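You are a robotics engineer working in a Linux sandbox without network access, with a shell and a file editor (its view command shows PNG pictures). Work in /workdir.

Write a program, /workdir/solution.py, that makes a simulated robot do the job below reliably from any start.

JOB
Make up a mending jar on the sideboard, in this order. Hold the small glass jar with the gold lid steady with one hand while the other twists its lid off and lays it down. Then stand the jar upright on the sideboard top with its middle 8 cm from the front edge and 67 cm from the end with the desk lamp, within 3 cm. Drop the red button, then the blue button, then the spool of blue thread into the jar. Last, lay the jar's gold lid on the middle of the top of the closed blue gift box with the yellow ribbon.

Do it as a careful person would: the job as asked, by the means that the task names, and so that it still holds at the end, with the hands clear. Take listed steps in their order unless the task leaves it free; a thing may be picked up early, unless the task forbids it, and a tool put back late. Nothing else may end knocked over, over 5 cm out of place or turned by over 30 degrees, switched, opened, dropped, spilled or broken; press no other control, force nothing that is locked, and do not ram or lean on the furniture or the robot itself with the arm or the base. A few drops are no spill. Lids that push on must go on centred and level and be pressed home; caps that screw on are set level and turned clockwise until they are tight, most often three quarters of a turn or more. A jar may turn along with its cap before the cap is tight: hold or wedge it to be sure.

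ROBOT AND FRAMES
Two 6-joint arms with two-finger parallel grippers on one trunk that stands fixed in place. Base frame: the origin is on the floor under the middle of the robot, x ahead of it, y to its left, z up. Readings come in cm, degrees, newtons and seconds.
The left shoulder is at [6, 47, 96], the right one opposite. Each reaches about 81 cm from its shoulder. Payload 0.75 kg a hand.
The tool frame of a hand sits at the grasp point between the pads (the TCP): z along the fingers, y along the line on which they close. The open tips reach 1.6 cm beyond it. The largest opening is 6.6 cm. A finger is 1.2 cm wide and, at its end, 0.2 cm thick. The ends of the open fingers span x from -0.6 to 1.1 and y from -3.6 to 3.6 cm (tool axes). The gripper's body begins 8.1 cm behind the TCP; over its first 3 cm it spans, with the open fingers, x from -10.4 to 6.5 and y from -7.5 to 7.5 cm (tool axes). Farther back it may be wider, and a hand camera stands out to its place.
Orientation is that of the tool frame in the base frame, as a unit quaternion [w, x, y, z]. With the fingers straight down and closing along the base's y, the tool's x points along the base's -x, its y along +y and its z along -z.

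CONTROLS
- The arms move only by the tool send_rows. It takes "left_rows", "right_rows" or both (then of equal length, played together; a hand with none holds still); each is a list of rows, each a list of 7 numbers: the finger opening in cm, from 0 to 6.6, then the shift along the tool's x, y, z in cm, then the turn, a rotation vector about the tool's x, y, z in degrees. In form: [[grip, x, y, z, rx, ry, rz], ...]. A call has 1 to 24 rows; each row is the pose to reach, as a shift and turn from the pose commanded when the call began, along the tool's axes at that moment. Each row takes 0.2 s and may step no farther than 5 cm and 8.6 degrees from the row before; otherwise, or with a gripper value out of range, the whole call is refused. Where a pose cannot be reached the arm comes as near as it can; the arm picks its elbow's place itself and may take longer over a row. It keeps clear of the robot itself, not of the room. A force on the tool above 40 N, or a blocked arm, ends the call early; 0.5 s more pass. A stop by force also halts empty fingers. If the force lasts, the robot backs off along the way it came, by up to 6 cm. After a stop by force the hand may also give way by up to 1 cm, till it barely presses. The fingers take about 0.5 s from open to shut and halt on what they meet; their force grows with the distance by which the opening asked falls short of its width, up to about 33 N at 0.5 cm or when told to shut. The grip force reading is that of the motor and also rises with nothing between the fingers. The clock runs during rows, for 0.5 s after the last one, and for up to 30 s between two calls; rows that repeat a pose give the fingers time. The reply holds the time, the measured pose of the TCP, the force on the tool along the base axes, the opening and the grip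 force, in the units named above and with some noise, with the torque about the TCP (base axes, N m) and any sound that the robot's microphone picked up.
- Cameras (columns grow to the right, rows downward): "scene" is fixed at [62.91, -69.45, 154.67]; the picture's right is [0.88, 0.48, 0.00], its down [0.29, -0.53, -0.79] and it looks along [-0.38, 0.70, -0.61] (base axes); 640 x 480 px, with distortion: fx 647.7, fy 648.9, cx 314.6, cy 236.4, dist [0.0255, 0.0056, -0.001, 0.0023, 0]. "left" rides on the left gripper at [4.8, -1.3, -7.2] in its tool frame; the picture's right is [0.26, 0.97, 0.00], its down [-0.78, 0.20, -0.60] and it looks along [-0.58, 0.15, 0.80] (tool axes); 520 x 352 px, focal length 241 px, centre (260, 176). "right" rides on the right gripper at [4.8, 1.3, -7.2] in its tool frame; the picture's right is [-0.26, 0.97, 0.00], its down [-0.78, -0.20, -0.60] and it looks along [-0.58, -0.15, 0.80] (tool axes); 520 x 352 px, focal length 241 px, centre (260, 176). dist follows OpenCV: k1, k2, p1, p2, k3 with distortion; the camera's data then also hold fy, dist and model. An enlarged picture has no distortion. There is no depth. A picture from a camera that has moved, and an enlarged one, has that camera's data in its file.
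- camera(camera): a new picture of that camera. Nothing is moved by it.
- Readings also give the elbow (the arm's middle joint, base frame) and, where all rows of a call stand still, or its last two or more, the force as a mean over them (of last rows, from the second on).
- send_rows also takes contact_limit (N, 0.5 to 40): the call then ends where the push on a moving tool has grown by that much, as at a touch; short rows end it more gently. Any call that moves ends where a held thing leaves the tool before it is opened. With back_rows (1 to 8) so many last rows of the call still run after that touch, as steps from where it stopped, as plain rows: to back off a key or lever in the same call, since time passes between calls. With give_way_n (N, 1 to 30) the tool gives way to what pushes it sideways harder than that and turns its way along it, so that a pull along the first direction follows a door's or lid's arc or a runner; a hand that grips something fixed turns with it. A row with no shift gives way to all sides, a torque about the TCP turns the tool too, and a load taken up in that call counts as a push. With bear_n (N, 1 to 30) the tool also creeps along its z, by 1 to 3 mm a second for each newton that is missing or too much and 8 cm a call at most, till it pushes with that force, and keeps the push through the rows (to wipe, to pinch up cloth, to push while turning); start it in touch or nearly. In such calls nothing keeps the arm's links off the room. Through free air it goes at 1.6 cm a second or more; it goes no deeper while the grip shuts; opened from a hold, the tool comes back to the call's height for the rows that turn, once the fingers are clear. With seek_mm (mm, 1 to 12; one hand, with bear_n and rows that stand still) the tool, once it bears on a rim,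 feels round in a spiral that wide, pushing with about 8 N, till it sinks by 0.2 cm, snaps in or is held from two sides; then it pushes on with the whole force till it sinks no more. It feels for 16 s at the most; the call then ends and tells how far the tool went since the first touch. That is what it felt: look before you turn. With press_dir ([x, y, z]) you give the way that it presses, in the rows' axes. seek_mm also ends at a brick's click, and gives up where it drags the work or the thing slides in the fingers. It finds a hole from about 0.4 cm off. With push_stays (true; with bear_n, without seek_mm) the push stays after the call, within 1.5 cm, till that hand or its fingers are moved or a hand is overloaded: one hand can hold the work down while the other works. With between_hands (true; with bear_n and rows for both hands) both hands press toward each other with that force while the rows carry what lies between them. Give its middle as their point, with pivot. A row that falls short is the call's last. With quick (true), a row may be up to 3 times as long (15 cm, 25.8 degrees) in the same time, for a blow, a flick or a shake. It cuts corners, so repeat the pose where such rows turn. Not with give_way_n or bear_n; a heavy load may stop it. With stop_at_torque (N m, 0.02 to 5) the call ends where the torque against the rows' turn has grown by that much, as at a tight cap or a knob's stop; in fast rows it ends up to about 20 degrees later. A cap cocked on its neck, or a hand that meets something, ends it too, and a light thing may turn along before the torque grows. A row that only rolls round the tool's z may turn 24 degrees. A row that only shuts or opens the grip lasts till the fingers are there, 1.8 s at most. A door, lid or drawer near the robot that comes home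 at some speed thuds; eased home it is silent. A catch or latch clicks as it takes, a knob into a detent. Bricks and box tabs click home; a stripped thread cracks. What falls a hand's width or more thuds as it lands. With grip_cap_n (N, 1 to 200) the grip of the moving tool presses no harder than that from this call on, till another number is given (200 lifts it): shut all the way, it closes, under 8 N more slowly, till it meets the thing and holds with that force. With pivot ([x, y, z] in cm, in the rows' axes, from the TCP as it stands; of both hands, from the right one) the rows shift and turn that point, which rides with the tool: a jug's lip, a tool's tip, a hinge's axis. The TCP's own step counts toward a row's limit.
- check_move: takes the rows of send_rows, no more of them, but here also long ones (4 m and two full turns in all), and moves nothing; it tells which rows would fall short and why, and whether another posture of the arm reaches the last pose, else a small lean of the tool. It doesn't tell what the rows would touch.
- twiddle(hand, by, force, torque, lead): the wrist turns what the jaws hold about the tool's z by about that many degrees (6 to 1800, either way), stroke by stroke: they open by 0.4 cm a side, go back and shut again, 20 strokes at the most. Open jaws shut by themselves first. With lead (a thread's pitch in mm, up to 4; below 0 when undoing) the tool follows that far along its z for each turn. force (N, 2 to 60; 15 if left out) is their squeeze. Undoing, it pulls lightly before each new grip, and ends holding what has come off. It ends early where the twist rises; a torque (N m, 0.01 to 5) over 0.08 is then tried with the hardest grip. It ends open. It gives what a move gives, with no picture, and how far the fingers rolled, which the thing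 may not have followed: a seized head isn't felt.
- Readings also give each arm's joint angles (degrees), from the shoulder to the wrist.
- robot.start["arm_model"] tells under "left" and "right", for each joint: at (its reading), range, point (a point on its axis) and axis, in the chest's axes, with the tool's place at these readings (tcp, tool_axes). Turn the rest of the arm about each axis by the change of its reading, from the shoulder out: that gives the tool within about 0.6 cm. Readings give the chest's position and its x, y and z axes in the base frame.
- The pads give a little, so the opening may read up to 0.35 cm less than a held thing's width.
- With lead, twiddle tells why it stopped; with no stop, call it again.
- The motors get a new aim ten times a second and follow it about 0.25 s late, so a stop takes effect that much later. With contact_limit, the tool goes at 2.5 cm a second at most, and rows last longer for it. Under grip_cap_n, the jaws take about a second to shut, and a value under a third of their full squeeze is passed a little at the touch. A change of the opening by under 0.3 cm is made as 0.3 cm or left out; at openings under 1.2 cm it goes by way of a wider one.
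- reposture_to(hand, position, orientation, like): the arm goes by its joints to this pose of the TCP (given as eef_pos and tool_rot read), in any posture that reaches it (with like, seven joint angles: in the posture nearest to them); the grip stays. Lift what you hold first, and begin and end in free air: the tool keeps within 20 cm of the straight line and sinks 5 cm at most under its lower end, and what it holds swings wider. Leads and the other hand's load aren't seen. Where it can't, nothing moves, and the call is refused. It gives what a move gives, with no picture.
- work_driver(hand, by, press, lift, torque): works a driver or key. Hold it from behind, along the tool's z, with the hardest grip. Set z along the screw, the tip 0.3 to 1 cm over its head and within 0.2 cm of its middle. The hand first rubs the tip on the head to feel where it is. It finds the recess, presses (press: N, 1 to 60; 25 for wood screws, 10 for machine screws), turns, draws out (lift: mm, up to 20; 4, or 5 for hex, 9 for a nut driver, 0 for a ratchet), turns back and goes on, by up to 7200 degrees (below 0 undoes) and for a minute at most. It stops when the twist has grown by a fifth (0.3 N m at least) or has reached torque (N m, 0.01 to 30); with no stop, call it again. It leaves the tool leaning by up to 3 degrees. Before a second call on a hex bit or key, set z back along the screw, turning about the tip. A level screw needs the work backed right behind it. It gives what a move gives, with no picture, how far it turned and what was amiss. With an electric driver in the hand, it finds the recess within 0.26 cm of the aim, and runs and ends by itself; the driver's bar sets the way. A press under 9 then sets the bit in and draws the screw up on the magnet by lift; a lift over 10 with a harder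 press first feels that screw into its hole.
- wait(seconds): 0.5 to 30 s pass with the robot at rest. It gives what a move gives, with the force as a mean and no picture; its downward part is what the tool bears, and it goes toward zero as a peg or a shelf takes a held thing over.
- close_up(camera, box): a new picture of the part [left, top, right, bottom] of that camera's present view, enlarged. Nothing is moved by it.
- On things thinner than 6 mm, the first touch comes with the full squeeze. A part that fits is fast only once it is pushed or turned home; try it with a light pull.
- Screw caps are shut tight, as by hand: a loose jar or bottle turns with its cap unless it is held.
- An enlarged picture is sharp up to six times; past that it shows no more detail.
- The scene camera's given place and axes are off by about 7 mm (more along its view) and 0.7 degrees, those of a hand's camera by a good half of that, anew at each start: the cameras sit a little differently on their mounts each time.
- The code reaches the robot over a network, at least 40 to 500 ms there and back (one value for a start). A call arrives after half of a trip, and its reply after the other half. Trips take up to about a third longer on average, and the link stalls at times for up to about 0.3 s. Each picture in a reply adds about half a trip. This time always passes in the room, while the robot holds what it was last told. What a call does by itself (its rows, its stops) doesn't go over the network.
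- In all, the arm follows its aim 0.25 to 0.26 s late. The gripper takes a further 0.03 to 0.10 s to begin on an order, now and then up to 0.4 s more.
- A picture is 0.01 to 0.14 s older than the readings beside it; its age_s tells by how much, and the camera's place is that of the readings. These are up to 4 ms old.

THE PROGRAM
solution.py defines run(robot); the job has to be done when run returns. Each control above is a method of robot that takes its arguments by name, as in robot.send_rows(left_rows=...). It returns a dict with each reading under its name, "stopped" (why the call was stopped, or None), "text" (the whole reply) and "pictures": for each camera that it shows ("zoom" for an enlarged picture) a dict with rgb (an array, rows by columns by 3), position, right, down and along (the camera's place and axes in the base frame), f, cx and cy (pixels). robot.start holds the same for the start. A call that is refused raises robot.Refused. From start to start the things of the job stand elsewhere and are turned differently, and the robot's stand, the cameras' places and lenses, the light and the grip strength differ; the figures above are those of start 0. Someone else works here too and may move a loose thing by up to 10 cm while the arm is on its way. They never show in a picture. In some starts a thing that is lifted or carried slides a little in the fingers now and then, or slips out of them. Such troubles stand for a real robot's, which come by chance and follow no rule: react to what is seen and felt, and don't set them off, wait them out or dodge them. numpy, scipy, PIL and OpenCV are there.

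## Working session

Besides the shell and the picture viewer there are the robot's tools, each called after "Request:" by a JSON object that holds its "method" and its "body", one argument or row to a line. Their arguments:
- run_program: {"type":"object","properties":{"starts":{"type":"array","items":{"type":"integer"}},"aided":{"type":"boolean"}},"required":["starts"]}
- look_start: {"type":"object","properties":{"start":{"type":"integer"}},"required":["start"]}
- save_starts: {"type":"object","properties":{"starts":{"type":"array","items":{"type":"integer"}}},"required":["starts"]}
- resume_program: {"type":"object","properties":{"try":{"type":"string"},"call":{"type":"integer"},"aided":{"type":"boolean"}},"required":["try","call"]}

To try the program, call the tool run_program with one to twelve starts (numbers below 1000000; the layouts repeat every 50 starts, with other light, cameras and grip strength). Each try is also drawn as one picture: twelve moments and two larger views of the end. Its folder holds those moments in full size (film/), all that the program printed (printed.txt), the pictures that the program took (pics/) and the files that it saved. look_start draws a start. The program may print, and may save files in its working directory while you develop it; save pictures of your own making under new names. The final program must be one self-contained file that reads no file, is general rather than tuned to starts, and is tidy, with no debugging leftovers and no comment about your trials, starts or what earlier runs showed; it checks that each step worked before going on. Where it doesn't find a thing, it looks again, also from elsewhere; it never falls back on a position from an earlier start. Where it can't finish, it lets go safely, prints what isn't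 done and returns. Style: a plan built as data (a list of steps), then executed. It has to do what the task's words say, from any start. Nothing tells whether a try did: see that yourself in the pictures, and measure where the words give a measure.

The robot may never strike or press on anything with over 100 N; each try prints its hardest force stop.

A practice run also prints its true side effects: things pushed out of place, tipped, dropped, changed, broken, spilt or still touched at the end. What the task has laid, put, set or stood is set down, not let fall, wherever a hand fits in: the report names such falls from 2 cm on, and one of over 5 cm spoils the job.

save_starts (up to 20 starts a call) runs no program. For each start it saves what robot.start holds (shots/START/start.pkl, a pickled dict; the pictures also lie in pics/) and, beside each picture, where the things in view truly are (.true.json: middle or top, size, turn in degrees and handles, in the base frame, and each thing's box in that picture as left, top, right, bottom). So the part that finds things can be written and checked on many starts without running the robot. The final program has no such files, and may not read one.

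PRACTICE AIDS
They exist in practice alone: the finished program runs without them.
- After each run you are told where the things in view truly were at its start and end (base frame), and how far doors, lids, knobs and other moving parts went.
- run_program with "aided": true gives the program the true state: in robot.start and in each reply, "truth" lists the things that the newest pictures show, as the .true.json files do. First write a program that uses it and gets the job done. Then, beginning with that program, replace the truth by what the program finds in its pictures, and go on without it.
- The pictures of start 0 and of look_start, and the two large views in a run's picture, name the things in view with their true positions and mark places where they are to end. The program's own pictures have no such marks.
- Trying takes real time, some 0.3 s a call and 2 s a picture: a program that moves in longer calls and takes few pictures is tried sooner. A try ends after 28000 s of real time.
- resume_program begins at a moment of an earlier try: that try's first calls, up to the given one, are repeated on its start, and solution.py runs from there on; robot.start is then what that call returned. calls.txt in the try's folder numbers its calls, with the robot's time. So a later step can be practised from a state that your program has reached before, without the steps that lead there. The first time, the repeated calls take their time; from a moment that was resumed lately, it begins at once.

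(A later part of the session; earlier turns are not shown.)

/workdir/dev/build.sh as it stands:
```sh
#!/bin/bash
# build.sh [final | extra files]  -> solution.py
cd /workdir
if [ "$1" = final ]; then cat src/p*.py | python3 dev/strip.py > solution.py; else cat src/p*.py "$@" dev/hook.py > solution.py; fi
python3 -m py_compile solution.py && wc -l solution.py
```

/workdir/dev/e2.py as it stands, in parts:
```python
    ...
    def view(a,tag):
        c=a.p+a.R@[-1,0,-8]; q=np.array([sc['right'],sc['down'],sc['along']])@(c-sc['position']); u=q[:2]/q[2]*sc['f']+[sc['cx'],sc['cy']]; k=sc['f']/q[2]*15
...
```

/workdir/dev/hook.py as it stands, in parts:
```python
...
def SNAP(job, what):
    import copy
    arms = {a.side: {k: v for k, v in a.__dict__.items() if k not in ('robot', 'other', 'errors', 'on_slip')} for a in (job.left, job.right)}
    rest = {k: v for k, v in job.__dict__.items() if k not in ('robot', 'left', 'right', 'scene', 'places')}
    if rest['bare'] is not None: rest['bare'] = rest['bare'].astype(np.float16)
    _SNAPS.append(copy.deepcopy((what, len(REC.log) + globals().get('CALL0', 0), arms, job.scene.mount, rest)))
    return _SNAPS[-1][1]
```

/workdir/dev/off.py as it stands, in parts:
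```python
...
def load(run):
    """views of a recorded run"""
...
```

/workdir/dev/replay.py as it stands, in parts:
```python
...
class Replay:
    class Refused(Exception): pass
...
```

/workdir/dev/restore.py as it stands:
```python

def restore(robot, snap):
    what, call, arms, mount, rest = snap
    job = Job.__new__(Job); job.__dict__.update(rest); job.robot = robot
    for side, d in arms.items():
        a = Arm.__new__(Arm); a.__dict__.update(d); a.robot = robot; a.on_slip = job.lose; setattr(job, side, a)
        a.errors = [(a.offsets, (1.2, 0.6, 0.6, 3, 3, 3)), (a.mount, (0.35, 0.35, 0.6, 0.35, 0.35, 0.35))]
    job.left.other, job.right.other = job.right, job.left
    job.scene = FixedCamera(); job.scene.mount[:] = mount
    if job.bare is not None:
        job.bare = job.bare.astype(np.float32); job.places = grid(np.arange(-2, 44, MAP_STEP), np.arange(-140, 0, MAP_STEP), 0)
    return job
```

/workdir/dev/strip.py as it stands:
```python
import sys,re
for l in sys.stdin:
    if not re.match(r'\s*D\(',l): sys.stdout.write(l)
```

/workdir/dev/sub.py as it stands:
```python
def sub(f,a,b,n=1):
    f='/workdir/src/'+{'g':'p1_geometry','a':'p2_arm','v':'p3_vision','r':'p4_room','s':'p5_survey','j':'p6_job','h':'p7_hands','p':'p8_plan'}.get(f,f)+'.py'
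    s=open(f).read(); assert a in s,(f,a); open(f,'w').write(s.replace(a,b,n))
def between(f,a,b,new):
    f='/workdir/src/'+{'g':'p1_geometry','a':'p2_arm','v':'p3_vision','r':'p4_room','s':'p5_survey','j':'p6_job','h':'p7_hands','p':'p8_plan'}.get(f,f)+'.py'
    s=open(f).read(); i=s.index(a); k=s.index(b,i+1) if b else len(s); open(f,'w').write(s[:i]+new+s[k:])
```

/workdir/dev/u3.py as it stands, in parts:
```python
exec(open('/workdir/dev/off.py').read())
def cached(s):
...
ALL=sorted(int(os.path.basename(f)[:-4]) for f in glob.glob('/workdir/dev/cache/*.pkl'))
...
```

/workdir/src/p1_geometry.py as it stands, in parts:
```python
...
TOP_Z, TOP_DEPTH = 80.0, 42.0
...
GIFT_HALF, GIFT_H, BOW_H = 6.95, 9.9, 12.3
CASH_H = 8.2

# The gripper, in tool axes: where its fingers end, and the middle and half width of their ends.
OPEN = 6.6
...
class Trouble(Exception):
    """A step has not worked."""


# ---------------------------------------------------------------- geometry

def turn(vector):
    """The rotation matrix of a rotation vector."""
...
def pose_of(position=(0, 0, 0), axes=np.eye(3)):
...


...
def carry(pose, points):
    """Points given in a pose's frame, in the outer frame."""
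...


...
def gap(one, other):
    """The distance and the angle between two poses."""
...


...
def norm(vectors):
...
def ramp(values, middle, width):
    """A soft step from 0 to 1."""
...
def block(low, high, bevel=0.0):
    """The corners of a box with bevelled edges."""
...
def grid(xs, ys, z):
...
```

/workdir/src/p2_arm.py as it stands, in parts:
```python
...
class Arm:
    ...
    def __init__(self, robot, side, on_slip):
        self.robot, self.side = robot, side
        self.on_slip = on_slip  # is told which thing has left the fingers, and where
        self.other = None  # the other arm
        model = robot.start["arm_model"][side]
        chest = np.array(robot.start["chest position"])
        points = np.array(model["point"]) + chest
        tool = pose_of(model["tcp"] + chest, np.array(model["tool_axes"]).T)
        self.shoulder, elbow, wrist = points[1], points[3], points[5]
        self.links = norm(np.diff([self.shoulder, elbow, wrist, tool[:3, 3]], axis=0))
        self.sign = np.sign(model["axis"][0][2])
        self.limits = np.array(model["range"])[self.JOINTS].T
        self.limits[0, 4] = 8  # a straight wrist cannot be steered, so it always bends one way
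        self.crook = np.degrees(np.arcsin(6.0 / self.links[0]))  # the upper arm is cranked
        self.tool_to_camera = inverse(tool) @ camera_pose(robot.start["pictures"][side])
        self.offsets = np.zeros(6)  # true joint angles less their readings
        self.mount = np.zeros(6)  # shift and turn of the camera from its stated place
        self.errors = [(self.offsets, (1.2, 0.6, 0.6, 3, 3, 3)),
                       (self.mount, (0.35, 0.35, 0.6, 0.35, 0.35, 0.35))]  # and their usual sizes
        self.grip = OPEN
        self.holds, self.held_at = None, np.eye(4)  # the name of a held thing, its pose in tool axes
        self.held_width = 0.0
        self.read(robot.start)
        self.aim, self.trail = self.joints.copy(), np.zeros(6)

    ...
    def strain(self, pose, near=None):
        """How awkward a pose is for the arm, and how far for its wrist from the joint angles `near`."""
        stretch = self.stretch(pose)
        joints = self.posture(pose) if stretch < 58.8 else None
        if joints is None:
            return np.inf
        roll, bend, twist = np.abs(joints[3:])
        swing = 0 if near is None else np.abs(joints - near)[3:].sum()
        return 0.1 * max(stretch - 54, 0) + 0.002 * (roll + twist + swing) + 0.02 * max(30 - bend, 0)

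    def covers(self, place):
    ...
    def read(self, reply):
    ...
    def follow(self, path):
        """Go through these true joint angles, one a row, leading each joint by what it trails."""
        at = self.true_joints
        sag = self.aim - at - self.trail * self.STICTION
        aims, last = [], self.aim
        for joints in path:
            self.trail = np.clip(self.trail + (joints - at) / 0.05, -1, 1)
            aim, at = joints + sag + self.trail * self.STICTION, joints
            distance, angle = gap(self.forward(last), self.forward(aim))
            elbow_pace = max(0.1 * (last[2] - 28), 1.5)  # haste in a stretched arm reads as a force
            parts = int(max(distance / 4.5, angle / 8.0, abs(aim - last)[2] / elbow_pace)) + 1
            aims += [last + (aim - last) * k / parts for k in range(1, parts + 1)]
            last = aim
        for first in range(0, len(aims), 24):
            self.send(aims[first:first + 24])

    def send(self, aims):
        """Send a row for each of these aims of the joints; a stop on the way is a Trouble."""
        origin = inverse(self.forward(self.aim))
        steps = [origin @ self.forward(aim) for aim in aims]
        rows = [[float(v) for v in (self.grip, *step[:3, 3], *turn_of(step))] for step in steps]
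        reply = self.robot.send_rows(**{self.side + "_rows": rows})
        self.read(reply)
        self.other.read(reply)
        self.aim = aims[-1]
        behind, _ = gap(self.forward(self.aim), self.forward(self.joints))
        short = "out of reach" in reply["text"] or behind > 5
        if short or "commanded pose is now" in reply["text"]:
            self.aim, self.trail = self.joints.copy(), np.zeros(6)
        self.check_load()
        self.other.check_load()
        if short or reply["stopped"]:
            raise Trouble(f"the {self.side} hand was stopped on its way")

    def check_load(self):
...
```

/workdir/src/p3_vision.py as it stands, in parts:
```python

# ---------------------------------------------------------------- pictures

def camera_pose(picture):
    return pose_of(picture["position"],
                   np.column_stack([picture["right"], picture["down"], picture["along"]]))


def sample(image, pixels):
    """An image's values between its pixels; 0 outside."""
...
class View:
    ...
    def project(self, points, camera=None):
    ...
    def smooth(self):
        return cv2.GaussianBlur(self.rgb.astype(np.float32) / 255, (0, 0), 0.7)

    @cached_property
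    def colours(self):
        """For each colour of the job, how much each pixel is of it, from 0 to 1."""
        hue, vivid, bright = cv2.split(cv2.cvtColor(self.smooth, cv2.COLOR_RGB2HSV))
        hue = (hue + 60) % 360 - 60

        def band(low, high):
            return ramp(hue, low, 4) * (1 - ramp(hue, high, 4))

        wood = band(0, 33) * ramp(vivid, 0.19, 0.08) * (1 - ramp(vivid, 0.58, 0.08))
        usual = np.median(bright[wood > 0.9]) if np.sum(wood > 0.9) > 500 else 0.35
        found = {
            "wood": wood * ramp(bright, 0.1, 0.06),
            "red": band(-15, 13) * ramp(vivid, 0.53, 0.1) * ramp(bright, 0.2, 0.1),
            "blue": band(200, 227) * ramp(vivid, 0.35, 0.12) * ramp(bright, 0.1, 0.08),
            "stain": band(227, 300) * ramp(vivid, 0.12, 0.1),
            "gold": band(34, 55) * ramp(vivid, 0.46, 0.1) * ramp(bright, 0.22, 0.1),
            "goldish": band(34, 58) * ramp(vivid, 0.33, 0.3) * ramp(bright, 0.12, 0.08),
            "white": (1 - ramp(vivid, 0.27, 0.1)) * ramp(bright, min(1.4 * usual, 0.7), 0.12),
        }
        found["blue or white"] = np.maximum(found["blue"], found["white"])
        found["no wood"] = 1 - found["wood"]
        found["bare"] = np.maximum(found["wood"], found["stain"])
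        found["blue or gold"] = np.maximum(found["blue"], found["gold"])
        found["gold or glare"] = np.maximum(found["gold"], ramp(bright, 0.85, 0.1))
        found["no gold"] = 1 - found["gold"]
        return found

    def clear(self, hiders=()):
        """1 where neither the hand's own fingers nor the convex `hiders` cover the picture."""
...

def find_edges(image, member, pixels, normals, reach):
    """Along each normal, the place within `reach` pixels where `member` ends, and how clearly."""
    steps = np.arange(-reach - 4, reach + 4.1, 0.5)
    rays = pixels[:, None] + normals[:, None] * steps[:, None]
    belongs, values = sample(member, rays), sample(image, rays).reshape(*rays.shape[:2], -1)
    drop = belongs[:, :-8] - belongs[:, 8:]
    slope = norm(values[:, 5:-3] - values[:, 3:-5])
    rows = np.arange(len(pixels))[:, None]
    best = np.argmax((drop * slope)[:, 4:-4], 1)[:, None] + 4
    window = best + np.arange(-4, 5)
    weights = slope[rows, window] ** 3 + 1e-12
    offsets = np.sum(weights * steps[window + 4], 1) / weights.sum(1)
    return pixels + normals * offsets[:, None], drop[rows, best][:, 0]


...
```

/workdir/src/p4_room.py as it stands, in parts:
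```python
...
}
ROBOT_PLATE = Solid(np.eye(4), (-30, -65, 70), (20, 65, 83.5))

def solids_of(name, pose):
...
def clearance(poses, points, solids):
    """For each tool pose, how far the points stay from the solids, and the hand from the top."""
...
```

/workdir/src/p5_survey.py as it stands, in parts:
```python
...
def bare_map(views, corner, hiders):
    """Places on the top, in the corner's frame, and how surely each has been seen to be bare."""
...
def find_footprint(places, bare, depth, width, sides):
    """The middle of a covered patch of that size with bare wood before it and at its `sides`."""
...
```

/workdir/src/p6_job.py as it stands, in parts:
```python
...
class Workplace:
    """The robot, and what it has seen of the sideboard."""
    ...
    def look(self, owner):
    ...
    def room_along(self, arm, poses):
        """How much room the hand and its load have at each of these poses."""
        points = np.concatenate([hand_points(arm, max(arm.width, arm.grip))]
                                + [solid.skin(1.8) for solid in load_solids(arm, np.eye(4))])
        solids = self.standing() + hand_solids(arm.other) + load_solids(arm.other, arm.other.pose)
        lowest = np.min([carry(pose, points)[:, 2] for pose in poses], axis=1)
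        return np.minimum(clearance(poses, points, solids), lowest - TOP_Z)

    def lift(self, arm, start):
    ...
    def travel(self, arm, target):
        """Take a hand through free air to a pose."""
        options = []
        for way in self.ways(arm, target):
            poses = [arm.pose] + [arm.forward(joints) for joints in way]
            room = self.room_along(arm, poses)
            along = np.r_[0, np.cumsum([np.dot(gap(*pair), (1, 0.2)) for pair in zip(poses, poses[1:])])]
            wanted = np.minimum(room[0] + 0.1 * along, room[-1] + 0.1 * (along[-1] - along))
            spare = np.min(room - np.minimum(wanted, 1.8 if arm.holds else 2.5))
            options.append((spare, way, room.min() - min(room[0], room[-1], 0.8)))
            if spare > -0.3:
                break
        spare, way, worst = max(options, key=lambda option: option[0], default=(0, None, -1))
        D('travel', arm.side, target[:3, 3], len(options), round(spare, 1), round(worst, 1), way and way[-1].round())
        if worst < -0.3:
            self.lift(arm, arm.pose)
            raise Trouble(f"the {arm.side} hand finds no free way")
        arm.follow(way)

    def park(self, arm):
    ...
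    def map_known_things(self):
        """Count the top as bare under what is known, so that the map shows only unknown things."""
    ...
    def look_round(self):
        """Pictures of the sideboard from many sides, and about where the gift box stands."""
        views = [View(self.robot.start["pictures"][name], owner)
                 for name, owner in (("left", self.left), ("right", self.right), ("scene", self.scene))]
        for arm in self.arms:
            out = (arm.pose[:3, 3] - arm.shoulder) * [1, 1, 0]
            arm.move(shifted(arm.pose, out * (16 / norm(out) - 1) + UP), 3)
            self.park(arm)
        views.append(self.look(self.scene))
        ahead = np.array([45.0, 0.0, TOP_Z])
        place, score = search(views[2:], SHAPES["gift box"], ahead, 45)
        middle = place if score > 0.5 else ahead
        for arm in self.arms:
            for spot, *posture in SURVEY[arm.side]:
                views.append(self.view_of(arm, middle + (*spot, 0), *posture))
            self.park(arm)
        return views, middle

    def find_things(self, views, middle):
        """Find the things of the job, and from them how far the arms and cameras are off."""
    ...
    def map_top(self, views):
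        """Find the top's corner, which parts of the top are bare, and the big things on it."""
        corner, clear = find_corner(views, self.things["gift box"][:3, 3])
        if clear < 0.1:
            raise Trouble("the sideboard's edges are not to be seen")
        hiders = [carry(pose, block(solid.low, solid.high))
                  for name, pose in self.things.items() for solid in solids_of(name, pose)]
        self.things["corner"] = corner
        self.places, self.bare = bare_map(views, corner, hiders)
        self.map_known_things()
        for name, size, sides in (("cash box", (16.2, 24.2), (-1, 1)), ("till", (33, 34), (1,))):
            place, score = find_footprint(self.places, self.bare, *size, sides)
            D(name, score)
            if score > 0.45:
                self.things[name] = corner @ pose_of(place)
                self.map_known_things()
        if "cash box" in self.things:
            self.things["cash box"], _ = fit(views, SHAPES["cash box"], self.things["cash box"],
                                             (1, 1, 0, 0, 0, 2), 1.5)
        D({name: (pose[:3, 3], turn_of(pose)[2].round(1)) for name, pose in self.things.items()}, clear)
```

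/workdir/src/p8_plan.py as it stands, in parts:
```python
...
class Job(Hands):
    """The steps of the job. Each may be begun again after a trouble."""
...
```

```bash
cd /workdir; cp -r src /workdir/dev/src_ctx7; cat > /tmp/e.py <<'E'
import sys; sys.path.insert(0,'/workdir/dev')
from sub import *
sub('v','''        self.mount = np.zeros(6)
        self.errors = [(self.mount, (0.5, 0.5, 0.9, 0.5, 0.5, 0.5))]
''','''        self.mount, self.gains = np.zeros(6), np.ones(3)
        self.errors = [(self.mount, (0.5, 0.5, 0.9, 0.5, 0.5, 0.5))]
''')
sub('v','''        return cv2.GaussianBlur(self.rgb.astype(np.float32) / 255, (0, 0), 0.7)
''','''        return cv2.GaussianBlur((self.rgb * self.owner.gains / 255).astype(np.float32), (0, 0), 0.7)
''')
sub('v','''def find_edges(''','''def balance(views):
    """Take out a camera's colour cast, by what it shows of the robot's dark fingers or base plate."""
    if views[0].on_hand:
        usual, greys = FINGER_TINT, [view.rgb[view.clear() == 0] for view in views]
    else:
        plate = views[0].project(grid(np.arange(-10.0, 16), np.arange(-40.0, 40), PLATE_Z))
        usual, greys = PLATE_TINT, [sample(view.rgb, plate).reshape(-1, 3) for view in views]
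    tint = np.concatenate(greys).sum(0) + usual
    views[0].owner.gains = np.clip(usual * tint[1] / tint, 0.85, 1.15)


def find_edges(''')
sub('v','''# ---------------------------------------------------------------- pictures

''','''# ---------------------------------------------------------------- pictures

FINGER_TINT, PLATE_TINT = np.array([1.09, 1, 0.84]), np.array([1.03, 1, 0.95])  # red, green, blue


''')
sub('g','''CASH_H = 8.2
''','''CASH_H = 8.2
PLATE_Z = 83.5  # the top of the plate that the robot stands on
''')
sub('r','(20, 65, 83.5))','(20, 65, PLATE_Z))')
sub('a','''        self.errors = [(self.offsets, (1.2, 0.6, 0.6, 3, 3, 3)),''','''        self.gains = np.ones(3)  # of the camera's red, green and blue
        self.errors = [(self.offsets, (1.2, 0.6, 0.6, 3, 3, 3)),''')
sub('a','''        self.gains = np.ones(3)  # of the camera's red, green and blue
        self.errors = [(self.offsets, (1.2, 0.6, 0.6, 3, 3, 3)),
                       (self.mount, (0.35, 0.35, 0.6, 0.35, 0.35, 0.35))]  # and their usual sizes
''','''        self.errors = [(self.offsets, (1.2, 0.6, 0.6, 3, 3, 3)),
                       (self.mount, (0.35, 0.35, 0.6, 0.35, 0.35, 0.35))]  # and their usual sizes
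        self.gains = np.ones(3)  # for the camera's red, green and blue
''')
sub('j','''        views.append(self.look(self.scene))
        ahead''','''        views.append(self.look(self.scene))
        balance(views[2:])
        ahead''')
sub('j','''            self.park(arm)
        return views, middle''','''            balance([view for view in views if view.owner is arm])
            self.park(arm)
        return views, middle''')
E
python3 /tmp/e.py; sed -i "s/a.robot = robot; a.on_slip = job.lose;/a.robot = robot; a.on_slip = job.lose; a.__dict__.setdefault('gains', np.ones(3)); a.__dict__.setdefault('bumps', []);/; s/job.scene.mount\[:\] = mount/job.scene.mount[:] = mount[:6]; job.scene.gains = mount[6:] if len(mount) > 6 else np.ones(3)/" dev/restore.py; sed -i "s/arms, job.scene.mount, rest/arms, np.r_[job.scene.mount, job.scene.gains], rest/" dev/hook.py
cat > dev/u6.py <<'E'
# offline re-survey of all cached starts: u6.py part nparts
__name__='x';exec(open('/workdir/dev/u3.py').read()); exec(open('/workdir/dev/replay.py').read())
cv2.setNumThreads(1)
LOG=[]
def D(*a): LOG.append(a)
def rs(s):
    rb=Replay.__new__(Replay);rb.start,rb.log,snap,run=pickle.load(open(f'/workdir/dev/cache/{s}.pkl','rb'));rb.k=0
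    job=rb.job=Job(rb);job.travel=lambda *a:None
    for a in job.arms: a.move=a.rest=lambda *a:None
    del LOG[:]
    views,middle=job.look_round();job.find_things(views,middle);job.map_top(views);return job,views,snap
if len(sys.argv)>2:
  out={}
  for s in ALL[int(sys.argv[1])::int(sys.argv[2])]:
    job,views,snap=rs(s);sc={a[0]:a[-1] for a in LOG if isinstance(a[0],str) and a[0]!='calib'};sc['clear']=LOG[-1][-1]
    out[s]=(sc,job.things,snap[4]['things'],job.bare.astype(np.float16),[o.gains for o in (job.left,job.right,job.scene)])
  pickle.dump(out,open(f'/tmp/rs{sys.argv[1]}.pkl','wb'))
E
cat > dev/u7.py <<'E'
import pickle,numpy as np,cv2
np.set_printoptions(precision=2,suppress=True,linewidth=200)
o={};[o.update(pickle.load(open(f'/tmp/rs{k}.pkl','rb'))) for k in(0,1)]
S=sorted(o)
for n in o[S[0]][0]:
    a=np.array([o[s][0].get(n,0) for s in S]);k=np.argsort(a)[:4];print(n,'median',np.median(a).round(2),'low',[(S[i],round(float(a[i]),2)) for i in k])
for n in('cash box','till','corner'):
    a=np.array([(o[s][1][n]-o[s][1]['gift box'])[:2,3] if n in o[s][1] else [np.nan]*2 for s in S]);m=np.nanmedian(a,0);d=np.nan_to_num(np.abs(a-m).max(1),nan=99);k=np.argsort(-d)[:4]
    print(n,m,'sd',np.nanstd(a,0),[(S[i],(a[i]-m).round(1).tolist()) for i in k])
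for n in('gift box','closed jar','red button','blue button','spool'):
    d=np.array([np.abs((o[s][1][n]-o[s][2][n])[:3,3]).max() if n in o[s][1] else 99 for s in S]);k=np.argsort(-d)[:3];print(n,'change',[(S[i],round(float(d[i]),2)) for i in k])
ims=[cv2.resize((o[s][3].astype(np.float32)[::-1,::-1]*255).astype(np.uint8),(280,92),interpolation=cv2.INTER_AREA) for s in S]
for im,s in zip(ims,S): cv2.putText(im,str(s),(50,80),0,.5,0,1)
ims+=[ims[0]*0]*(-len(ims)%5)
cv2.imwrite('/workdir/dev/m1.png',np.vstack([np.hstack(ims[i:i+5]) for i in range(0,len(ims),5)]))
E
export OMP_NUM_THREADS=1 OPENBLAS_NUM_THREADS=1; time (python3 dev/u6.py 0 2 & python3 dev/u6.py 1 2; wait); python3 dev/u7.py
```

```text
gift box median 8.2 low [(104, 6.8), (115, 7.1), (171, 7.1), (111, 7.2)]
closed jar median 10.3 low [(62, 8.1), (172, 8.7), (228, 8.7), (112, 9.3)]
red button median 10.75 low [(213, 5.4), (164, 5.7), (214, 5.7), (14, 5.8)]
spool median 9.1 low [(172, 5.5), (113, 5.6), (175, 5.6), (67, 5.7)]
blue button median 10.9 low [(65, 6.1), (114, 6.6), (14, 6.7), (177, 7.2)]
cash box median 0.85 low [(78, 0.69), (115, 0.69), (159, 0.7), (200, 0.7)]
till median 0.58 low [(60, 0.44), (110, 0.44), (65, 0.45), (113, 0.46)]
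clear median 0.29 low [(213, 0.19), (172, 0.2), (202, 0.22), (107, 0.22)]
cash box [ 13.06 -26.  ] sd [0.19 0.12] [(157, [-0.4, -0.2]), (78, [-0.4, -0.2]), (107, [-0.4, -0.2]), (104, [-0.3, -0.1])]
till [  1.45 -65.09] sd [1.47 2.07] [(60, [nan, nan]), (110, [nan, nan]), (173, [0.7, 8.6]), (65, [7.7, 8.5])]
corner [-15.97  52.6 ] sd [0.37 0.19] [(174, [-0.8, -0.1]), (107, [0.7, 0.3]), (106, [-0.7, -0.0]), (100, [-0.7, -0.2])]
gift box change [(213, 0.04), (202, 0.03), (71, 0.02)]
closed jar change [(213, 0.04), (175, 0.02), (78, 0.02)]
red button change [(14, 0.06), (213, 0.04), (114, 0.03)]
blue button change [(213, 0.04), (71, 0.03), (202, 0.02)]
spool change [(67, 0.04), (213, 0.04), (71, 0.03)]
real	4m39.840s
user	9m10.439s
sys	0m3.552s
```

View /workdir/dev/m1.png

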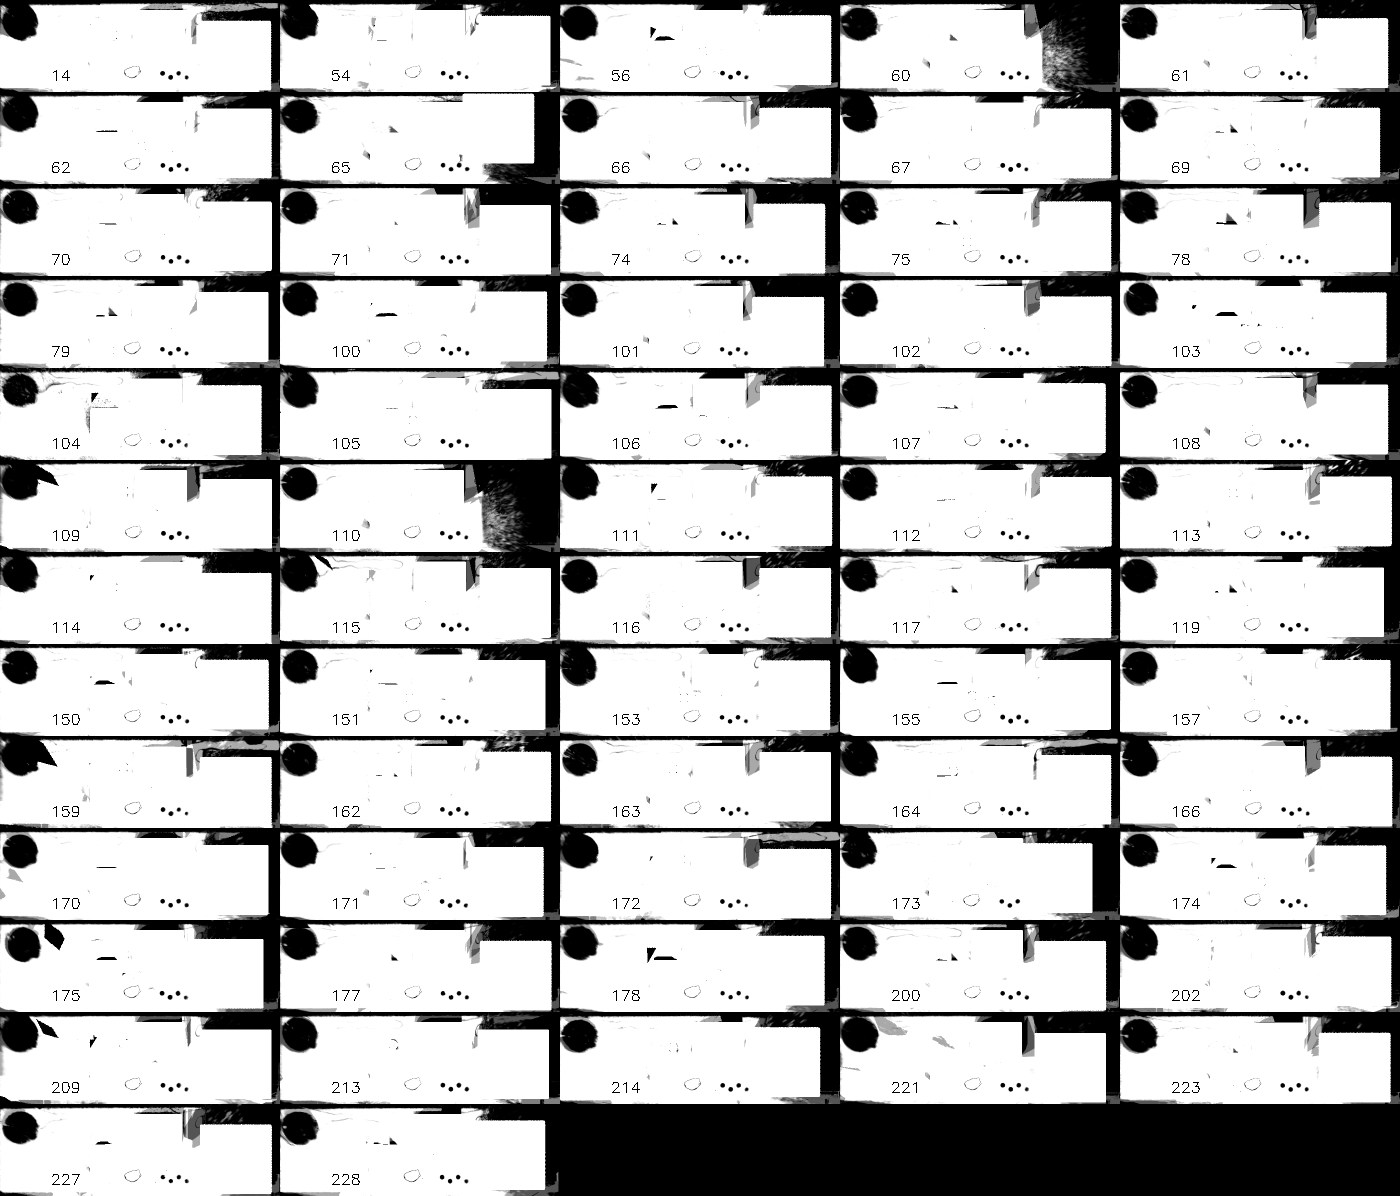

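```bash
cd /workdir; cat > dev/u8.py <<'E'
__name__='x';exec(open('/workdir/dev/u3.py').read())
cv2.setNumThreads(1)
def variants(v):
    out={}
    for sg in (0.7,1.5):
        sm=cv2.GaussianBlur((v.rgb*v.owner.gains/255).astype(np.float32),(0,0),sg)
        hue,vivid,bright=cv2.split(cv2.cvtColor(sm,cv2.COLOR_RGB2HSV));hue=(hue+60)%360-60
        red=sm[...,0]/(sm[...,1]+1e-3)
        for name,w in {'now':1,'r1.16':ramp(red,1.16,.06),'r1.2':ramp(red,1.2,.06),'h29':1-ramp(hue,29,4),'h27':1-ramp(hue,27,4)}.items():
            out[sg,name]=np.maximum(v.colours['wood']*w,v.colours['stain']).astype(np.float32)
    return out
R={}
for s in ALL[int(sys.argv[1])::2]:
    job,views,st=cached(s)
    for o in(job.left,job.right,job.scene): balance([v for v in views if v.owner is o])
    J=job.things['gift box'][:3,3];corner=job.things['corner'];th={n:p for n,p in job.things.items() if n not in('till','cash box')}
    hid=[carry(pose,block(so.low,so.high)) for n,pose in th.items() if n!='corner' for so in solids_of(n,pose)]
    V=[variants(v) for v in views]
    for k in V[0]:
        for v,x in zip(views,V): v.colours['bare']=x[k]
        job.things=dict(th);job.places,job.bare=bare_map(views,corner,hid);job.map_known_things();r=[]
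        for name,size,sides in(("cash box",(16.2,24.2),(-1,1)),("till",(33,34),(1,))):
            place,score=find_footprint(job.places,job.bare,*size,sides);job.things[name]=corner@pose_of(place);job.map_known_things()
            r+=[score,*(job.things[name][:2,3]-J[:2])]
        P=carry(corner,job.places)-J;zone=(P[...,0]>-14)&(P[...,0]<2)&(P[...,1]>-22)&(P[...,1]<25)
        R[s,k]=r+[(job.bare[zone]<.5).mean()*100]
pickle.dump(R,open(f'/tmp/tv{sys.argv[1]}.pkl','wb'))
E
export OMP_NUM_THREADS=1 OPENBLAS_NUM_THREADS=1; time (python3 dev/u8.py 0 & python3 dev/u8.py 1; wait); python3 - <<'E'
import pickle,numpy as np
np.set_printoptions(precision=2,suppress=True,linewidth=200)
o={};[o.update(pickle.load(open(f'/tmp/tv{k}.pkl','rb'))) for k in(0,1)]
for k in dict.fromkeys(k for _,k in o):
    a=np.array([v for (s,kk),v in o.items() if kk==k]);print(k,'med',np.median(a,0),'\n      min',a.min(0),'max',a.max(0))
E
```

```text
(0.7, 'now') med [  0.85  13.44 -26.71   0.57   1.45 -65.07   0.5 ] 
      min [  0.69  12.95 -27.45   0.43  -1.06 -65.62   0.34] max [  0.93  13.88 -25.37   0.8    9.15 -56.56   0.8 ]
(0.7, 'r1.16') med [  0.86  13.32 -26.5    0.58   1.11 -65.07   0.5 ] 
      min [  0.71  12.83 -27.01   0.44  -1.06 -65.62   0.36] max [  0.95  13.88 -25.4    0.81   9.15 -56.31   0.81]
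(0.7, 'r1.2') med [  0.85  13.29 -26.37   0.62  -0.04 -65.11   0.51] 
      min [  0.71  12.84 -26.82   0.46  -1.06 -65.47   0.36] max [  0.94  13.88 -25.4    0.82   1.87 -60.25   0.82]
(0.7, 'h29') med [  0.83  13.44 -26.4    0.67   1.37 -65.01   0.5 ] 
      min [  0.67  12.96 -27.01   0.46  -1.06 -65.48   0.34] max [  0.91  13.88 -25.15   0.92   2.66 -56.21   1.1 ]
(0.7, 'h27') med [  0.78  13.43 -26.41   0.65   1.55 -64.81   0.61] 
      min [  0.66  -6.55 -60.45   0.44   0.08 -65.4    0.36] max [  0.86  13.88 -24.34   0.92   9.2  -52.78   1.25]
(1.5, 'now') med [  0.85  13.44 -26.71   0.57   1.45 -65.07   0.5 ] 
      min [  0.69  12.95 -27.45   0.43  -1.06 -65.62   0.34] max [  0.93  13.88 -25.37   0.8    9.15 -56.56   0.8 ]
(1.5, 'r1.16') med [  0.86  13.31 -26.5    0.59   1.17 -65.07   0.5 ] 
      min [  0.71  12.83 -27.01   0.44  -1.06 -65.47   0.36] max [  0.95  13.88 -25.4    0.82   9.15 -56.31   0.81]
(1.5, 'r1.2') med [  0.85  13.24 -26.4    0.63   0.13 -65.11   0.51] 
      min [  0.71  12.83 -26.88   0.47  -1.06 -65.47   0.36] max [  0.95  13.63 -25.47   0.84   2.6  -60.26   0.82]
(1.5, 'h29') med [  0.83  13.44 -26.38   0.67   1.5  -65.02   0.5 ] 
      min [  0.68  -6.3  -60.45   0.46  -1.06 -65.48   0.34] max [  0.9   13.88 -25.15   0.93   9.2  -56.21   1.01]
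(1.5, 'h27') med [  0.77  13.43 -26.32   0.66   1.55 -64.65   0.53] 
      min [  0.66  -6.55 -60.45   0.44   0.08 -65.4    0.36] max [  0.86  13.88 -24.34   0.93   9.2  -52.78   1.25]
real	1m42.582s
user	3m20.854s
sys	0m1.208s
```

```bash
cd /workdir; cat > /tmp/e.py <<'E'
import sys; sys.path.insert(0,'/workdir/dev')
from sub import *
sub('v','''        found["bare"] = np.maximum(found["wood"], found["stain"])
''','''        reddish = ramp(self.smooth[..., 0] / (self.smooth[..., 1] + 1e-3), 1.2, 0.06)
        found["bare"] = np.maximum(found["wood"] * reddish, found["stain"])
''')
sub('j','if score > 0.45:','if score > 0.25:')
sub('g','''    """A step has not worked."""
''','''    """A step has not worked."""


class Bump(Trouble):
    """A hand has met something on its way."""
''')
sub('a','''        self.held_width = 0.0
''','''        self.held_width = 0.0
        self.bumps = []  # poses at which the hand has met something unforeseen
''')
sub('a','''        return 0.1 * max(stretch - 54, 0) + 0.002 * (roll + twist + swing) + 0.02 * max(30 - bend, 0)
''','''        return (0.1 * max(stretch - 54, 0) + 0.002 * (roll + twist + swing) + 0.02 * max(30 - bend, 0)
                + 0.2 * max(15 - self.from_bumps(pose), 0))

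    def from_bumps(self, pose):
        """How far a pose is, by shift and turn, from where the hand has met something."""
        return min((np.dot(gap(pose, bump), (1, 0.2)) for bump in self.bumps), default=np.inf)
''')
sub('a','''        aims, last = [], self.aim
        for joints in path:
''','''        aims = [self.aim]
        for joints in path:
''')
sub('a','''            aim, at = joints + sag + self.trail * self.STICTION, joints
''','''            last, aim, at = aims[-1], joints + sag + self.trail * self.STICTION, joints
''')
sub('a','''            last = aim
        for first in range(0, len(aims), 24):
            self.send(aims[first:first + 24])
''','''        try:
            for first in range(1, len(aims), 24):
                self.send(aims[first:first + 24])
        except Bump:
            self.back_off(aims)
            raise

    def back_off(self, aims):
        """Note where the hand has met something, and go a little way back along these aims."""
        self.bumps.append(self.pose)
        reached = np.argmin(norm(np.array(aims) - self.joints))
        with suppress(Bump, self.robot.Refused):
            self.send(aims[max(reached - 3, 0):reached + 1][::-1])
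''')
sub('a','''        if short or reply["stopped"]:
            raise Trouble(f"the {self.side} hand was stopped on its way")
''','''        if reply["stopped"]:
            raise Bump(f"the {self.side} hand was stopped on its way")
        if short:
            raise Trouble(f"the {self.side} hand has fallen short")
''')
sub('j','''        return np.minimum(clearance(poses, points, solids), lowest - TOP_Z)
''','''        bumps = [0.5 * arm.from_bumps(pose) - 1 for pose in poses]
        return np.min([clearance(poses, points, solids), lowest - TOP_Z, bumps], axis=0)
''')
E
python3 /tmp/e.py; grep -rn "STOP" runs/0[2-4]*/dbg.txt | grep -v 044_ | cut -c1-170 | head -30
```

```text
runs/024_start69/dbg.txt:56:STOP 80 send_rows stopped in row 3 (left hand): the force on the tool passed its limit at 40 N (the readings are from after the stop); the com
runs/024_start69/dbg.txt:61:STOP 82 send_rows stopped in row 4 (left hand): the force on the tool passed its limit at 40 N (the readings are from after the stop); the com
runs/024_start79/dbg.txt:50:STOP 72 send_rows stopped in row 9 (right hand): the arm was blocked (hand on the other arm); the commanded pose is now the measured one
runs/024_start79/dbg.txt:51:STOP 75 send_rows stopped in row 4 (right hand): the force on the tool passed its limit at 40 N (the readings are from after the stop) (hand o
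runs/024_start79/dbg.txt:55:STOP 76 send_rows stopped in row 11 (right hand): the force on the tool passed its limit at 40 N (the readings are from after the stop) (hand 
runs/024_start79/dbg.txt:68:STOP 81 send_rows stopped in row 4 (right hand): the force on the tool passed its limit at 40 N (the readings are from after the stop) (hand o
runs/024_start79/dbg.txt:77:STOP 85 send_rows stopped in row 4 (right hand): the force on the tool passed its limit at 40 N (the readings are from after the stop) (hand o
runs/024_start79/dbg.txt:84:STOP 89 send_rows stopped in row 4 (right hand): the force on the tool passed its limit at 40 N (the readings are from after the stop) (hand o
runs/024_start79/dbg.txt:87:STOP 90 send_rows stopped in row 6 (right hand): the force on the tool passed its limit at 40 N (the readings are from after the stop) (hand o
runs/024_start79/dbg.txt:89:STOP 91 send_rows stopped in row 5 (right hand): the force on the tool passed its limit at 40 N (the readings are from after the stop) (hand o
runs/024_start79/dbg.txt:93:STOP 92 send_rows stopped in row 5 (right hand): the force on the tool passed its limit at 40 N (the readings are from after the stop) (hand o
runs/024_start79/dbg.txt:95:STOP 93 send_rows stopped in row 5 (right hand): the force on the tool passed its limit at 40 N (the readings are from after the stop) (hand o
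runs/024_start79/dbg.txt:97:STOP 94 send_rows stopped in row 5 (right hand): the force on the tool passed its limit at 40 N (the readings are from after the stop) (hand o
runs/024_start79/dbg.txt:99:STOP 95 send_rows stopped in row 5 (right hand): the force on the tool passed its limit at 40 N (the readings are from after the stop) (hand o
runs/024_start79/dbg.txt:101:STOP 96 send_rows stopped in row 6 (right hand): the force on the tool passed its limit at 40 N (the readings are from after the stop) (hand 
runs/024_start79/dbg.txt:103:STOP 97 send_rows stopped in row 5 (right hand): the force on the tool passed its limit at 40 N (the readings are from after the stop) (hand 
runs/028_start101/dbg.txt:280:STOP 313 send_rows stopped in row 24 (left hand): the force on the tool passed its limit at 40 N (the readings are from after the stop); the
runs/030_start102/dbg.txt:44:STOP 57 send_rows stopped in row 9 (left hand): the held thing left the tool; the commanded pose is now the measured one
runs/030_start115/dbg.txt:49:STOP 62 send_rows stopped in row 8 (left hand): the held thing left the tool; the commanded pose is now the measured one
```

```bash
cd /workdir; cat > /tmp/e.py <<'E'
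import sys; sys.path.insert(0,'/workdir/dev')
from sub import *
sub('j','''        bumps = [0.5 * arm.from_bumps(pose) - 1 for pose in poses]
        return np.min([clearance(poses, points, solids), lowest - TOP_Z, bumps], axis=0)
''','''        return np.minimum(clearance(poses, points, solids), lowest - TOP_Z)
''')
sub('j','''            options.append((spare, way, room.min()''','''            apart = [min(arm.from_bumps(pose), 6) for pose in poses]
            spare -= 0.4 * (min(apart[0], apart[-1]) - min(apart))
            options.append((spare, way, room.min()''')
E
python3 /tmp/e.py; cat > dev/x_blind.py <<'E'


# ---- DEV: forget the big things to provoke bumps
_map_top = Workplace.map_top
def _blind(self, views):
    _map_top(self, views)
    if self.robot.start['left_eef_pos'][0] < 1e9:
        self.things.pop('cash box', None); self.things.pop('till', None)
Workplace.map_top = _blind
E
dev/build.sh dev/x_blind.py
```

```text
2050 solution.py
```

Request:
{"method": "run_program", "body": {
  "starts": [213,221],
  "aided": true
}}

```text
start 213: the program ran to its end; ended at 238 s after 139 calls; force stops 9, the hardest at 52 N; side effects: jar small tipped; jar small/cap is still touched; jar small was dropped, not set down; picture: runs/045_start213/film.png
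truly, at the start (base frame, cm): small honey jar middle [40.0, 8.0, 95.5], turned -90.0 degrees; sideboard top top [44.8, -9.0, 80.0], turned -90.0 degrees; coat button middle [51.2, 3.9, 80.2], turned -180.0 degrees; jar small top [40.0, 8.0, 92.7], turned -90.0 degrees; coat button middle [36.1, -13.2, 80.2], turned 41.0 degrees; thread spool middle [26.0, -13.6, 82.1], turned 66.0 degrees; small honey jar lid middle [40.0, 8.0, 98.2], turned -90.0 degrees; gift box lid middle [40.0, 8.0, 89.7], turned -90.0 degrees; twenty pence till key middle [36.0, -45.8, 93.4], slid to -0.0 (shut 0.0, open 0.4); fifty pence till key middle [36.0, -51.4, 93.4], slid to -0.0 (shut 0.0, open 0.4); one pound fifty till key middle [36.0, -57.0, 93.4], slid to -0.0 (shut 0.0, open 0.4); clear till key middle [36.0, -62.6, 93.4], slid to -0.0 (shut 0.0, open 0.4); cash till key middle [36.0, -68.2, 93.4], slid to -0.0 (shut 0.0, open 0.4); shop till middle [43.0, -57.0, 90.2], turned -90.0 degrees; till drawer middle [37.6, -57.0, 83.2], slid to 0.0 (shut 0.0, open 15.0); gift box middle [40.0, 8.0, 84.8], turned -90.0 degrees
truly, at the end (base frame, cm): small honey jar middle [52.0, 24.6, 82.8], turned 86.0 degrees; sideboard top top [44.8, -9.0, 80.0], turned -90.0 degrees; coat button middle [47.9, 4.1, 80.2], turned 177.0 degrees; jar small top [54.8, 24.4, 82.8], turned 86.0 degrees; coat button middle [36.1, -13.2, 80.2], turned 41.0 degrees; thread spool middle [26.0, -13.6, 82.1], turned 66.0 degrees; small honey jar lid middle [46.9, -18.8, 89.2], turned 15.0 degrees; gift box lid middle [39.9, 7.9, 89.7], turned -90.0 degrees; cash box lid middle [52.8, -18.0, 87.6], turned to -0.0 degrees (shut 0.0, open 105.0); cash box key middle [43.9, -18.1, 83.6], turned to 0.0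 degrees (shut 0.0, open 90.0); cash box middle [53.0, -18.0, 82.6], turned -90.0 degrees; coin middle [31.0, -21.0, 80.1], turned -90.0 degrees; coin middle [31.0, -29.0, 80.1], turned -90.0 degrees; coin middle [29.0, -25.0, 80.1], turned -90.0 degrees; shop till plug middle [64.8, -30.0, 100.0], turned -90.0 degrees; gift box middle [40.0, 8.0, 84.8], turned -90.0 degrees
truly, parts that move: twenty pence till key slides from 0 (shut) to 4 (open) mm: -0 at the start, -0 to -0 on the way, -0 at the end; fifty pence till key slides from 0 (shut) to 4 (open) mm: -0 at the start, -0 to -0 on the way, -0 at the end; one pound fifty till key slides from 0 (shut) to 4 (open) mm: -0 at the start, -0 to -0 on the way, -0 at the end; clear till key slides from 0 (shut) to 4 (open) mm: -0 at the start, -0 to -0 on the way, -0 at the end; cash till key slides from 0 (shut) to 4 (open) mm: -0 at the start, -0 to -0 on the way, -0 at the end; till drawer slides from 0 (shut) to 150 (open) mm: 0 at the start, 0 to 0 on the way, 0 at the end; cash box key turns from 0 (shut) to 90 (open) degrees: 0 at the start, 0 to 0 on the way, 0 at the end; cash box lid turns from 0 (shut) to 105 (open) degrees: -0 at the start, -0 to -0 on the way, -0 at the end
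lay the lid down: the right hand was stopped on its way
lay the lid down: the right hand was stopped on its way
lay the lid down: the right hand was stopped on its way
lay the lid down: the right hand was stopped on its way
lay the lid down: the right hand was stopped on its way
lay the lid down: the right hand was stopped on its way
lay the lid down: the right hand was stopped on its way
Not done: lay the lid down; stand the jar on its spot; drop the red button into the jar; drop the blue button into the jar; drop the spool into the jar; lay the lid on the gift box; draw the hands clear

start 221: the program ran to its end; ended at 446 s after 315 calls; force stops 5, the hardest at 51 N; side effects: none; picture: runs/045_start221/film.png
truly, at the start (base frame, cm): small honey jar middle [45.0, 13.0, 95.5], turned -90.0 degrees; sideboard top top [49.8, -4.0, 80.0], turned -90.0 degrees; coat button middle [30.1, 1.3, 80.2], turned -7.0 degrees; jar small top [45.0, 13.0, 92.7], turned -90.0 degrees; coat button middle [45.3, -13.6, 80.2], turned -94.0 degrees; thread spool middle [43.2, -7.5, 82.1], turned 174.0 degrees; small honey jar lid middle [45.0, 13.0, 98.2], turned -90.0 degrees; gift box lid middle [45.0, 13.0, 89.7], turned -90.0 degrees; fifty pence till key middle [41.0, -46.4, 93.4], slid to -0.0 (shut 0.0, open 0.4); one pound fifty till key middle [41.0, -52.0, 93.4], slid to -0.0 (shut 0.0, open 0.4); twenty pence till key middle [41.0, -40.8, 93.4], slid to -0.0 (shut 0.0, open 0.4); clear till key middle [41.0, -57.6, 93.4], slid to -0.0 (shut 0.0, open 0.4); cash till key middle [41.0, -63.2, 93.4], slid to -0.0 (shut 0.0, open 0.4); shop till middle [48.0, -52.0, 90.2], turned -90.0 degrees; till drawer middle [42.6, -52.0, 83.2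], slid to 0.0 (shut 0.0, open 15.0); gift box middle [45.0, 13.0, 84.8], turned -90.0 degrees
truly, at the end (base frame, cm): small honey jar middle [37.3, -1.0, 83.2], turned -101.0 degrees; sideboard top top [49.8, -4.0, 80.0], turned -90.0 degrees; coat button middle [37.4, -1.0, 80.6], turned -7.0 degrees; jar small top [37.3, -1.0, 80.4], turned -101.0 degrees; coat button middle [37.3, -0.5, 81.1], turned -88.0 degrees; thread spool middle [37.4, -0.7, 83.5], turned -178.0 degrees; small honey jar lid middle [45.2, 12.7, 92.9], turned 28.0 degrees; gift box lid middle [45.1, 13.0, 89.7], turned -90.0 degrees; twenty pence till key middle [40.9, -41.0, 93.4], slid to -0.0 (shut 0.0, open 0.4); fifty pence till key middle [41.0, -46.6, 93.4], slid to -0.0 (shut 0.0, open 0.4); one pound fifty till key middle [41.0, -52.2, 93.4], slid to -0.0 (shut 0.0, open 0.4); coin middle [34.0, -28.0, 80.1], turned -90.0 degrees; coin middle [36.0, -24.0, 80.1], turned -90.0 degrees; coin middle [34.0, -20.0, 80.1], turned -90.0 degrees; coin middle [36.0, -16.0, 80.1], turned -90.0 degrees
truly, parts that move: fifty pence till key slides from 0 (shut) to 4 (open) mm: -0 at the start, -0 to -0 on the way, -0 at the end; one pound fifty till key slides from 0 (shut) to 4 (open) mm: -0 at the start, -0 to -0 on the way, -0 at the end; twenty pence till key slides from 0 (shut) to 4 (open) mm: -0 at the start, -0 to -0 on the way, -0 at the end; clear till key slides from 0 (shut) to 4 (open) mm: -0 at the start, -0 to -0 on the way, -0 at the end; cash till key slides from 0 (shut) to 4 (open) mm: -0 at the start, -0 to -0 on the way, -0 at the end; till drawer slides from 0 (shut) to 150 (open) mm: 0 at the start, 0 to 0 on the way, 0 at the end; desk lamp switch slides from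 0 (shut) to 2 (open) mm: -0 at the start, -0 to -0 on the way, -0 at the end; cash box key turns from 0 (shut) to 90 (open) degrees: 0 at the start, 0 to 0 on the way, 0 at the end
lay the lid down: the right hand was stopped on its way
lay the lid down: the right hand was stopped on its way
lay the lid down: the right hand was stopped on its way
lay the lid down: the right hand was stopped on its way
lay the lid down: the right hand was stopped on its way
lay the lid on the gift box: the right hand was stopped on its way
```

```bash
cd /workdir; grep -v settle runs/045_start213/dbg.txt | sed 's/np.float64//g;s/array//g' | cut -c1-175 | sed -n '/lay the lid down/,$p' | grep -v "^grasp\|^TROUBLE"
```

```text
== lay the lid down 78
release lid (([ 47.53, -12.18,  81.75]), (1.7), (0.87), ([-0.03, -0.02,  1.  ]))
travel right [ 47.53 -12.18  83.75] 42 -0.3 0.7 [40. 44. 65. -0. 69. -6.]
STOP 80 send_rows stopped in row 21 (right hand): the force on the tool passed its limit at 47 N (the readings are from after the stop); the commanded pose is now the measured
== lay the lid down 81
release lid (([ 50.57, -19.19,  81.64]), (4.1), (0.33), ([-0.06, -0.02,  1.  ]))
travel right [ 50.57 -19.19  83.64] 1 0.2 1.2 [32. 39. 74. -1. 63.  6.]
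STOP 86 send_rows stopped in row 7 (right hand): the force on the tool passed its limit at 52 N (the readings are from after the stop); the commanded pose is now the measured 
== lay the lid down 87
release lid (([ 47.51, -22.17,  81.61]), (4.9), (0.43), ([-0.05, -0.07,  1.  ]))
travel right [ 47.51 -22.17  83.61] 1 0.2 1.2 [ 30.  31.  89.   3.  55. -28.]
STOP 92 send_rows stopped in row 8 (right hand): the force on the tool passed its limit at 45 N (the readings are from after the stop); the commanded pose is now the measured 
== lay the lid down 92
release lid (([ 41.46, -23.25,  81.59]), (4.0), (0.34), ([-0.15, -0.11,  0.98]))
travel right [ 41.46 -23.25  83.59] 1 0.1 1.1 [ 34.  20. 110.   0.  40.  -3.]
STOP 97 send_rows stopped in row 6 (right hand): the force on the tool passed its limit at 40 N (the readings are from after the stop); the commanded pose is now the measured 
== lay the lid down 98
release lid (([ 50.39, -26.28,  81.58]), (4.5), (0.32), ([-0.23, -0.11,  0.97]))
travel right [ 50.39 -26.28  83.58] 1 0.1 1.1 [25. 27. 97.  0. 41. -1.]
STOP 103 send_rows stopped in row 4 (right hand): the force on the tool passed its limit at 40 N (the readings are from after the stop); the commanded pose is now the measured
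== lay the lid down 104
release lid (([ 50.39, -26.28,  81.58]), (4.5), (0.32), ([-0.23, -0.11,  0.97]))
travel right [ 50.39 -26.28  83.58] 1 0.1 1.1 [25. 27. 97.  0. 41. -1.]
STOP 109 send_rows stopped in row 4 (right hand): the force on the tool passed its limit at 46 N (the readings are from after the stop); the commanded pose is now the measured
== lay the lid down 110
release lid (([ 50.38, -24.27,  81.58]), (4.5), (0.39), ([-0.25, -0.07,  0.97]))
travel right [ 50.38 -24.27  83.58] 1 0.1 1.1 [28. 29. 94. -5. 42. 15.]
STOP 115 send_rows stopped in row 5 (right hand): the force on the tool passed its limit at 44 N (the readings are from after the stop); the commanded pose is now the measured
release lid (([ 50.39, -27.28,  81.58]), (4.5), (0.34), ([-0.23, -0.11,  0.97]))
travel right [ 50.39 -27.28  83.58] 1 0.1 1.1 [24. 27. 98.  1. 40. -3.]
STOP 117 send_rows stopped in row 4 (right hand): the force on the tool passed its limit at 40 N (the readings are from after the stop); the commanded pose is now the measured
release jar (([39.41,  8.18, 94.85]), (1.2), (3.37), ([-0.94,  0.34,  0.07]))
travel left [39.41  8.18 96.85] 3 0.0 1.0 [  65.   21.  120. -125.   60.  -31.]
   touch 0.35 [ 0.06 -0.07 -0.07]
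clings jar 0.0 0.05 0.0 2.0
spot jar [39.81  8.07 92.3 ] [0. 0. 0.] 0.0 [([52.0, 24.6], 79.1, 90)]
travel left [ 16.34  32.26 113.99] 1 -0.2 0.5 [ 55. -31. 103.  -0. 108.   0.]
release lid (([ 50.38, -24.27,  81.58]), (4.5), (0.38), ([-0.25, -0.07,  0.97]))
travel right [ 50.38 -24.27  83.58] 1 0.1 1.1 [28. 29. 94. -5. 42. 15.]
STOP 137 send_rows stopped in row 5 (right hand): the force on the tool passed its limit at 50 N (the readings are from after the stop); the commanded pose is now the measured
cpu 42 calls 138
```

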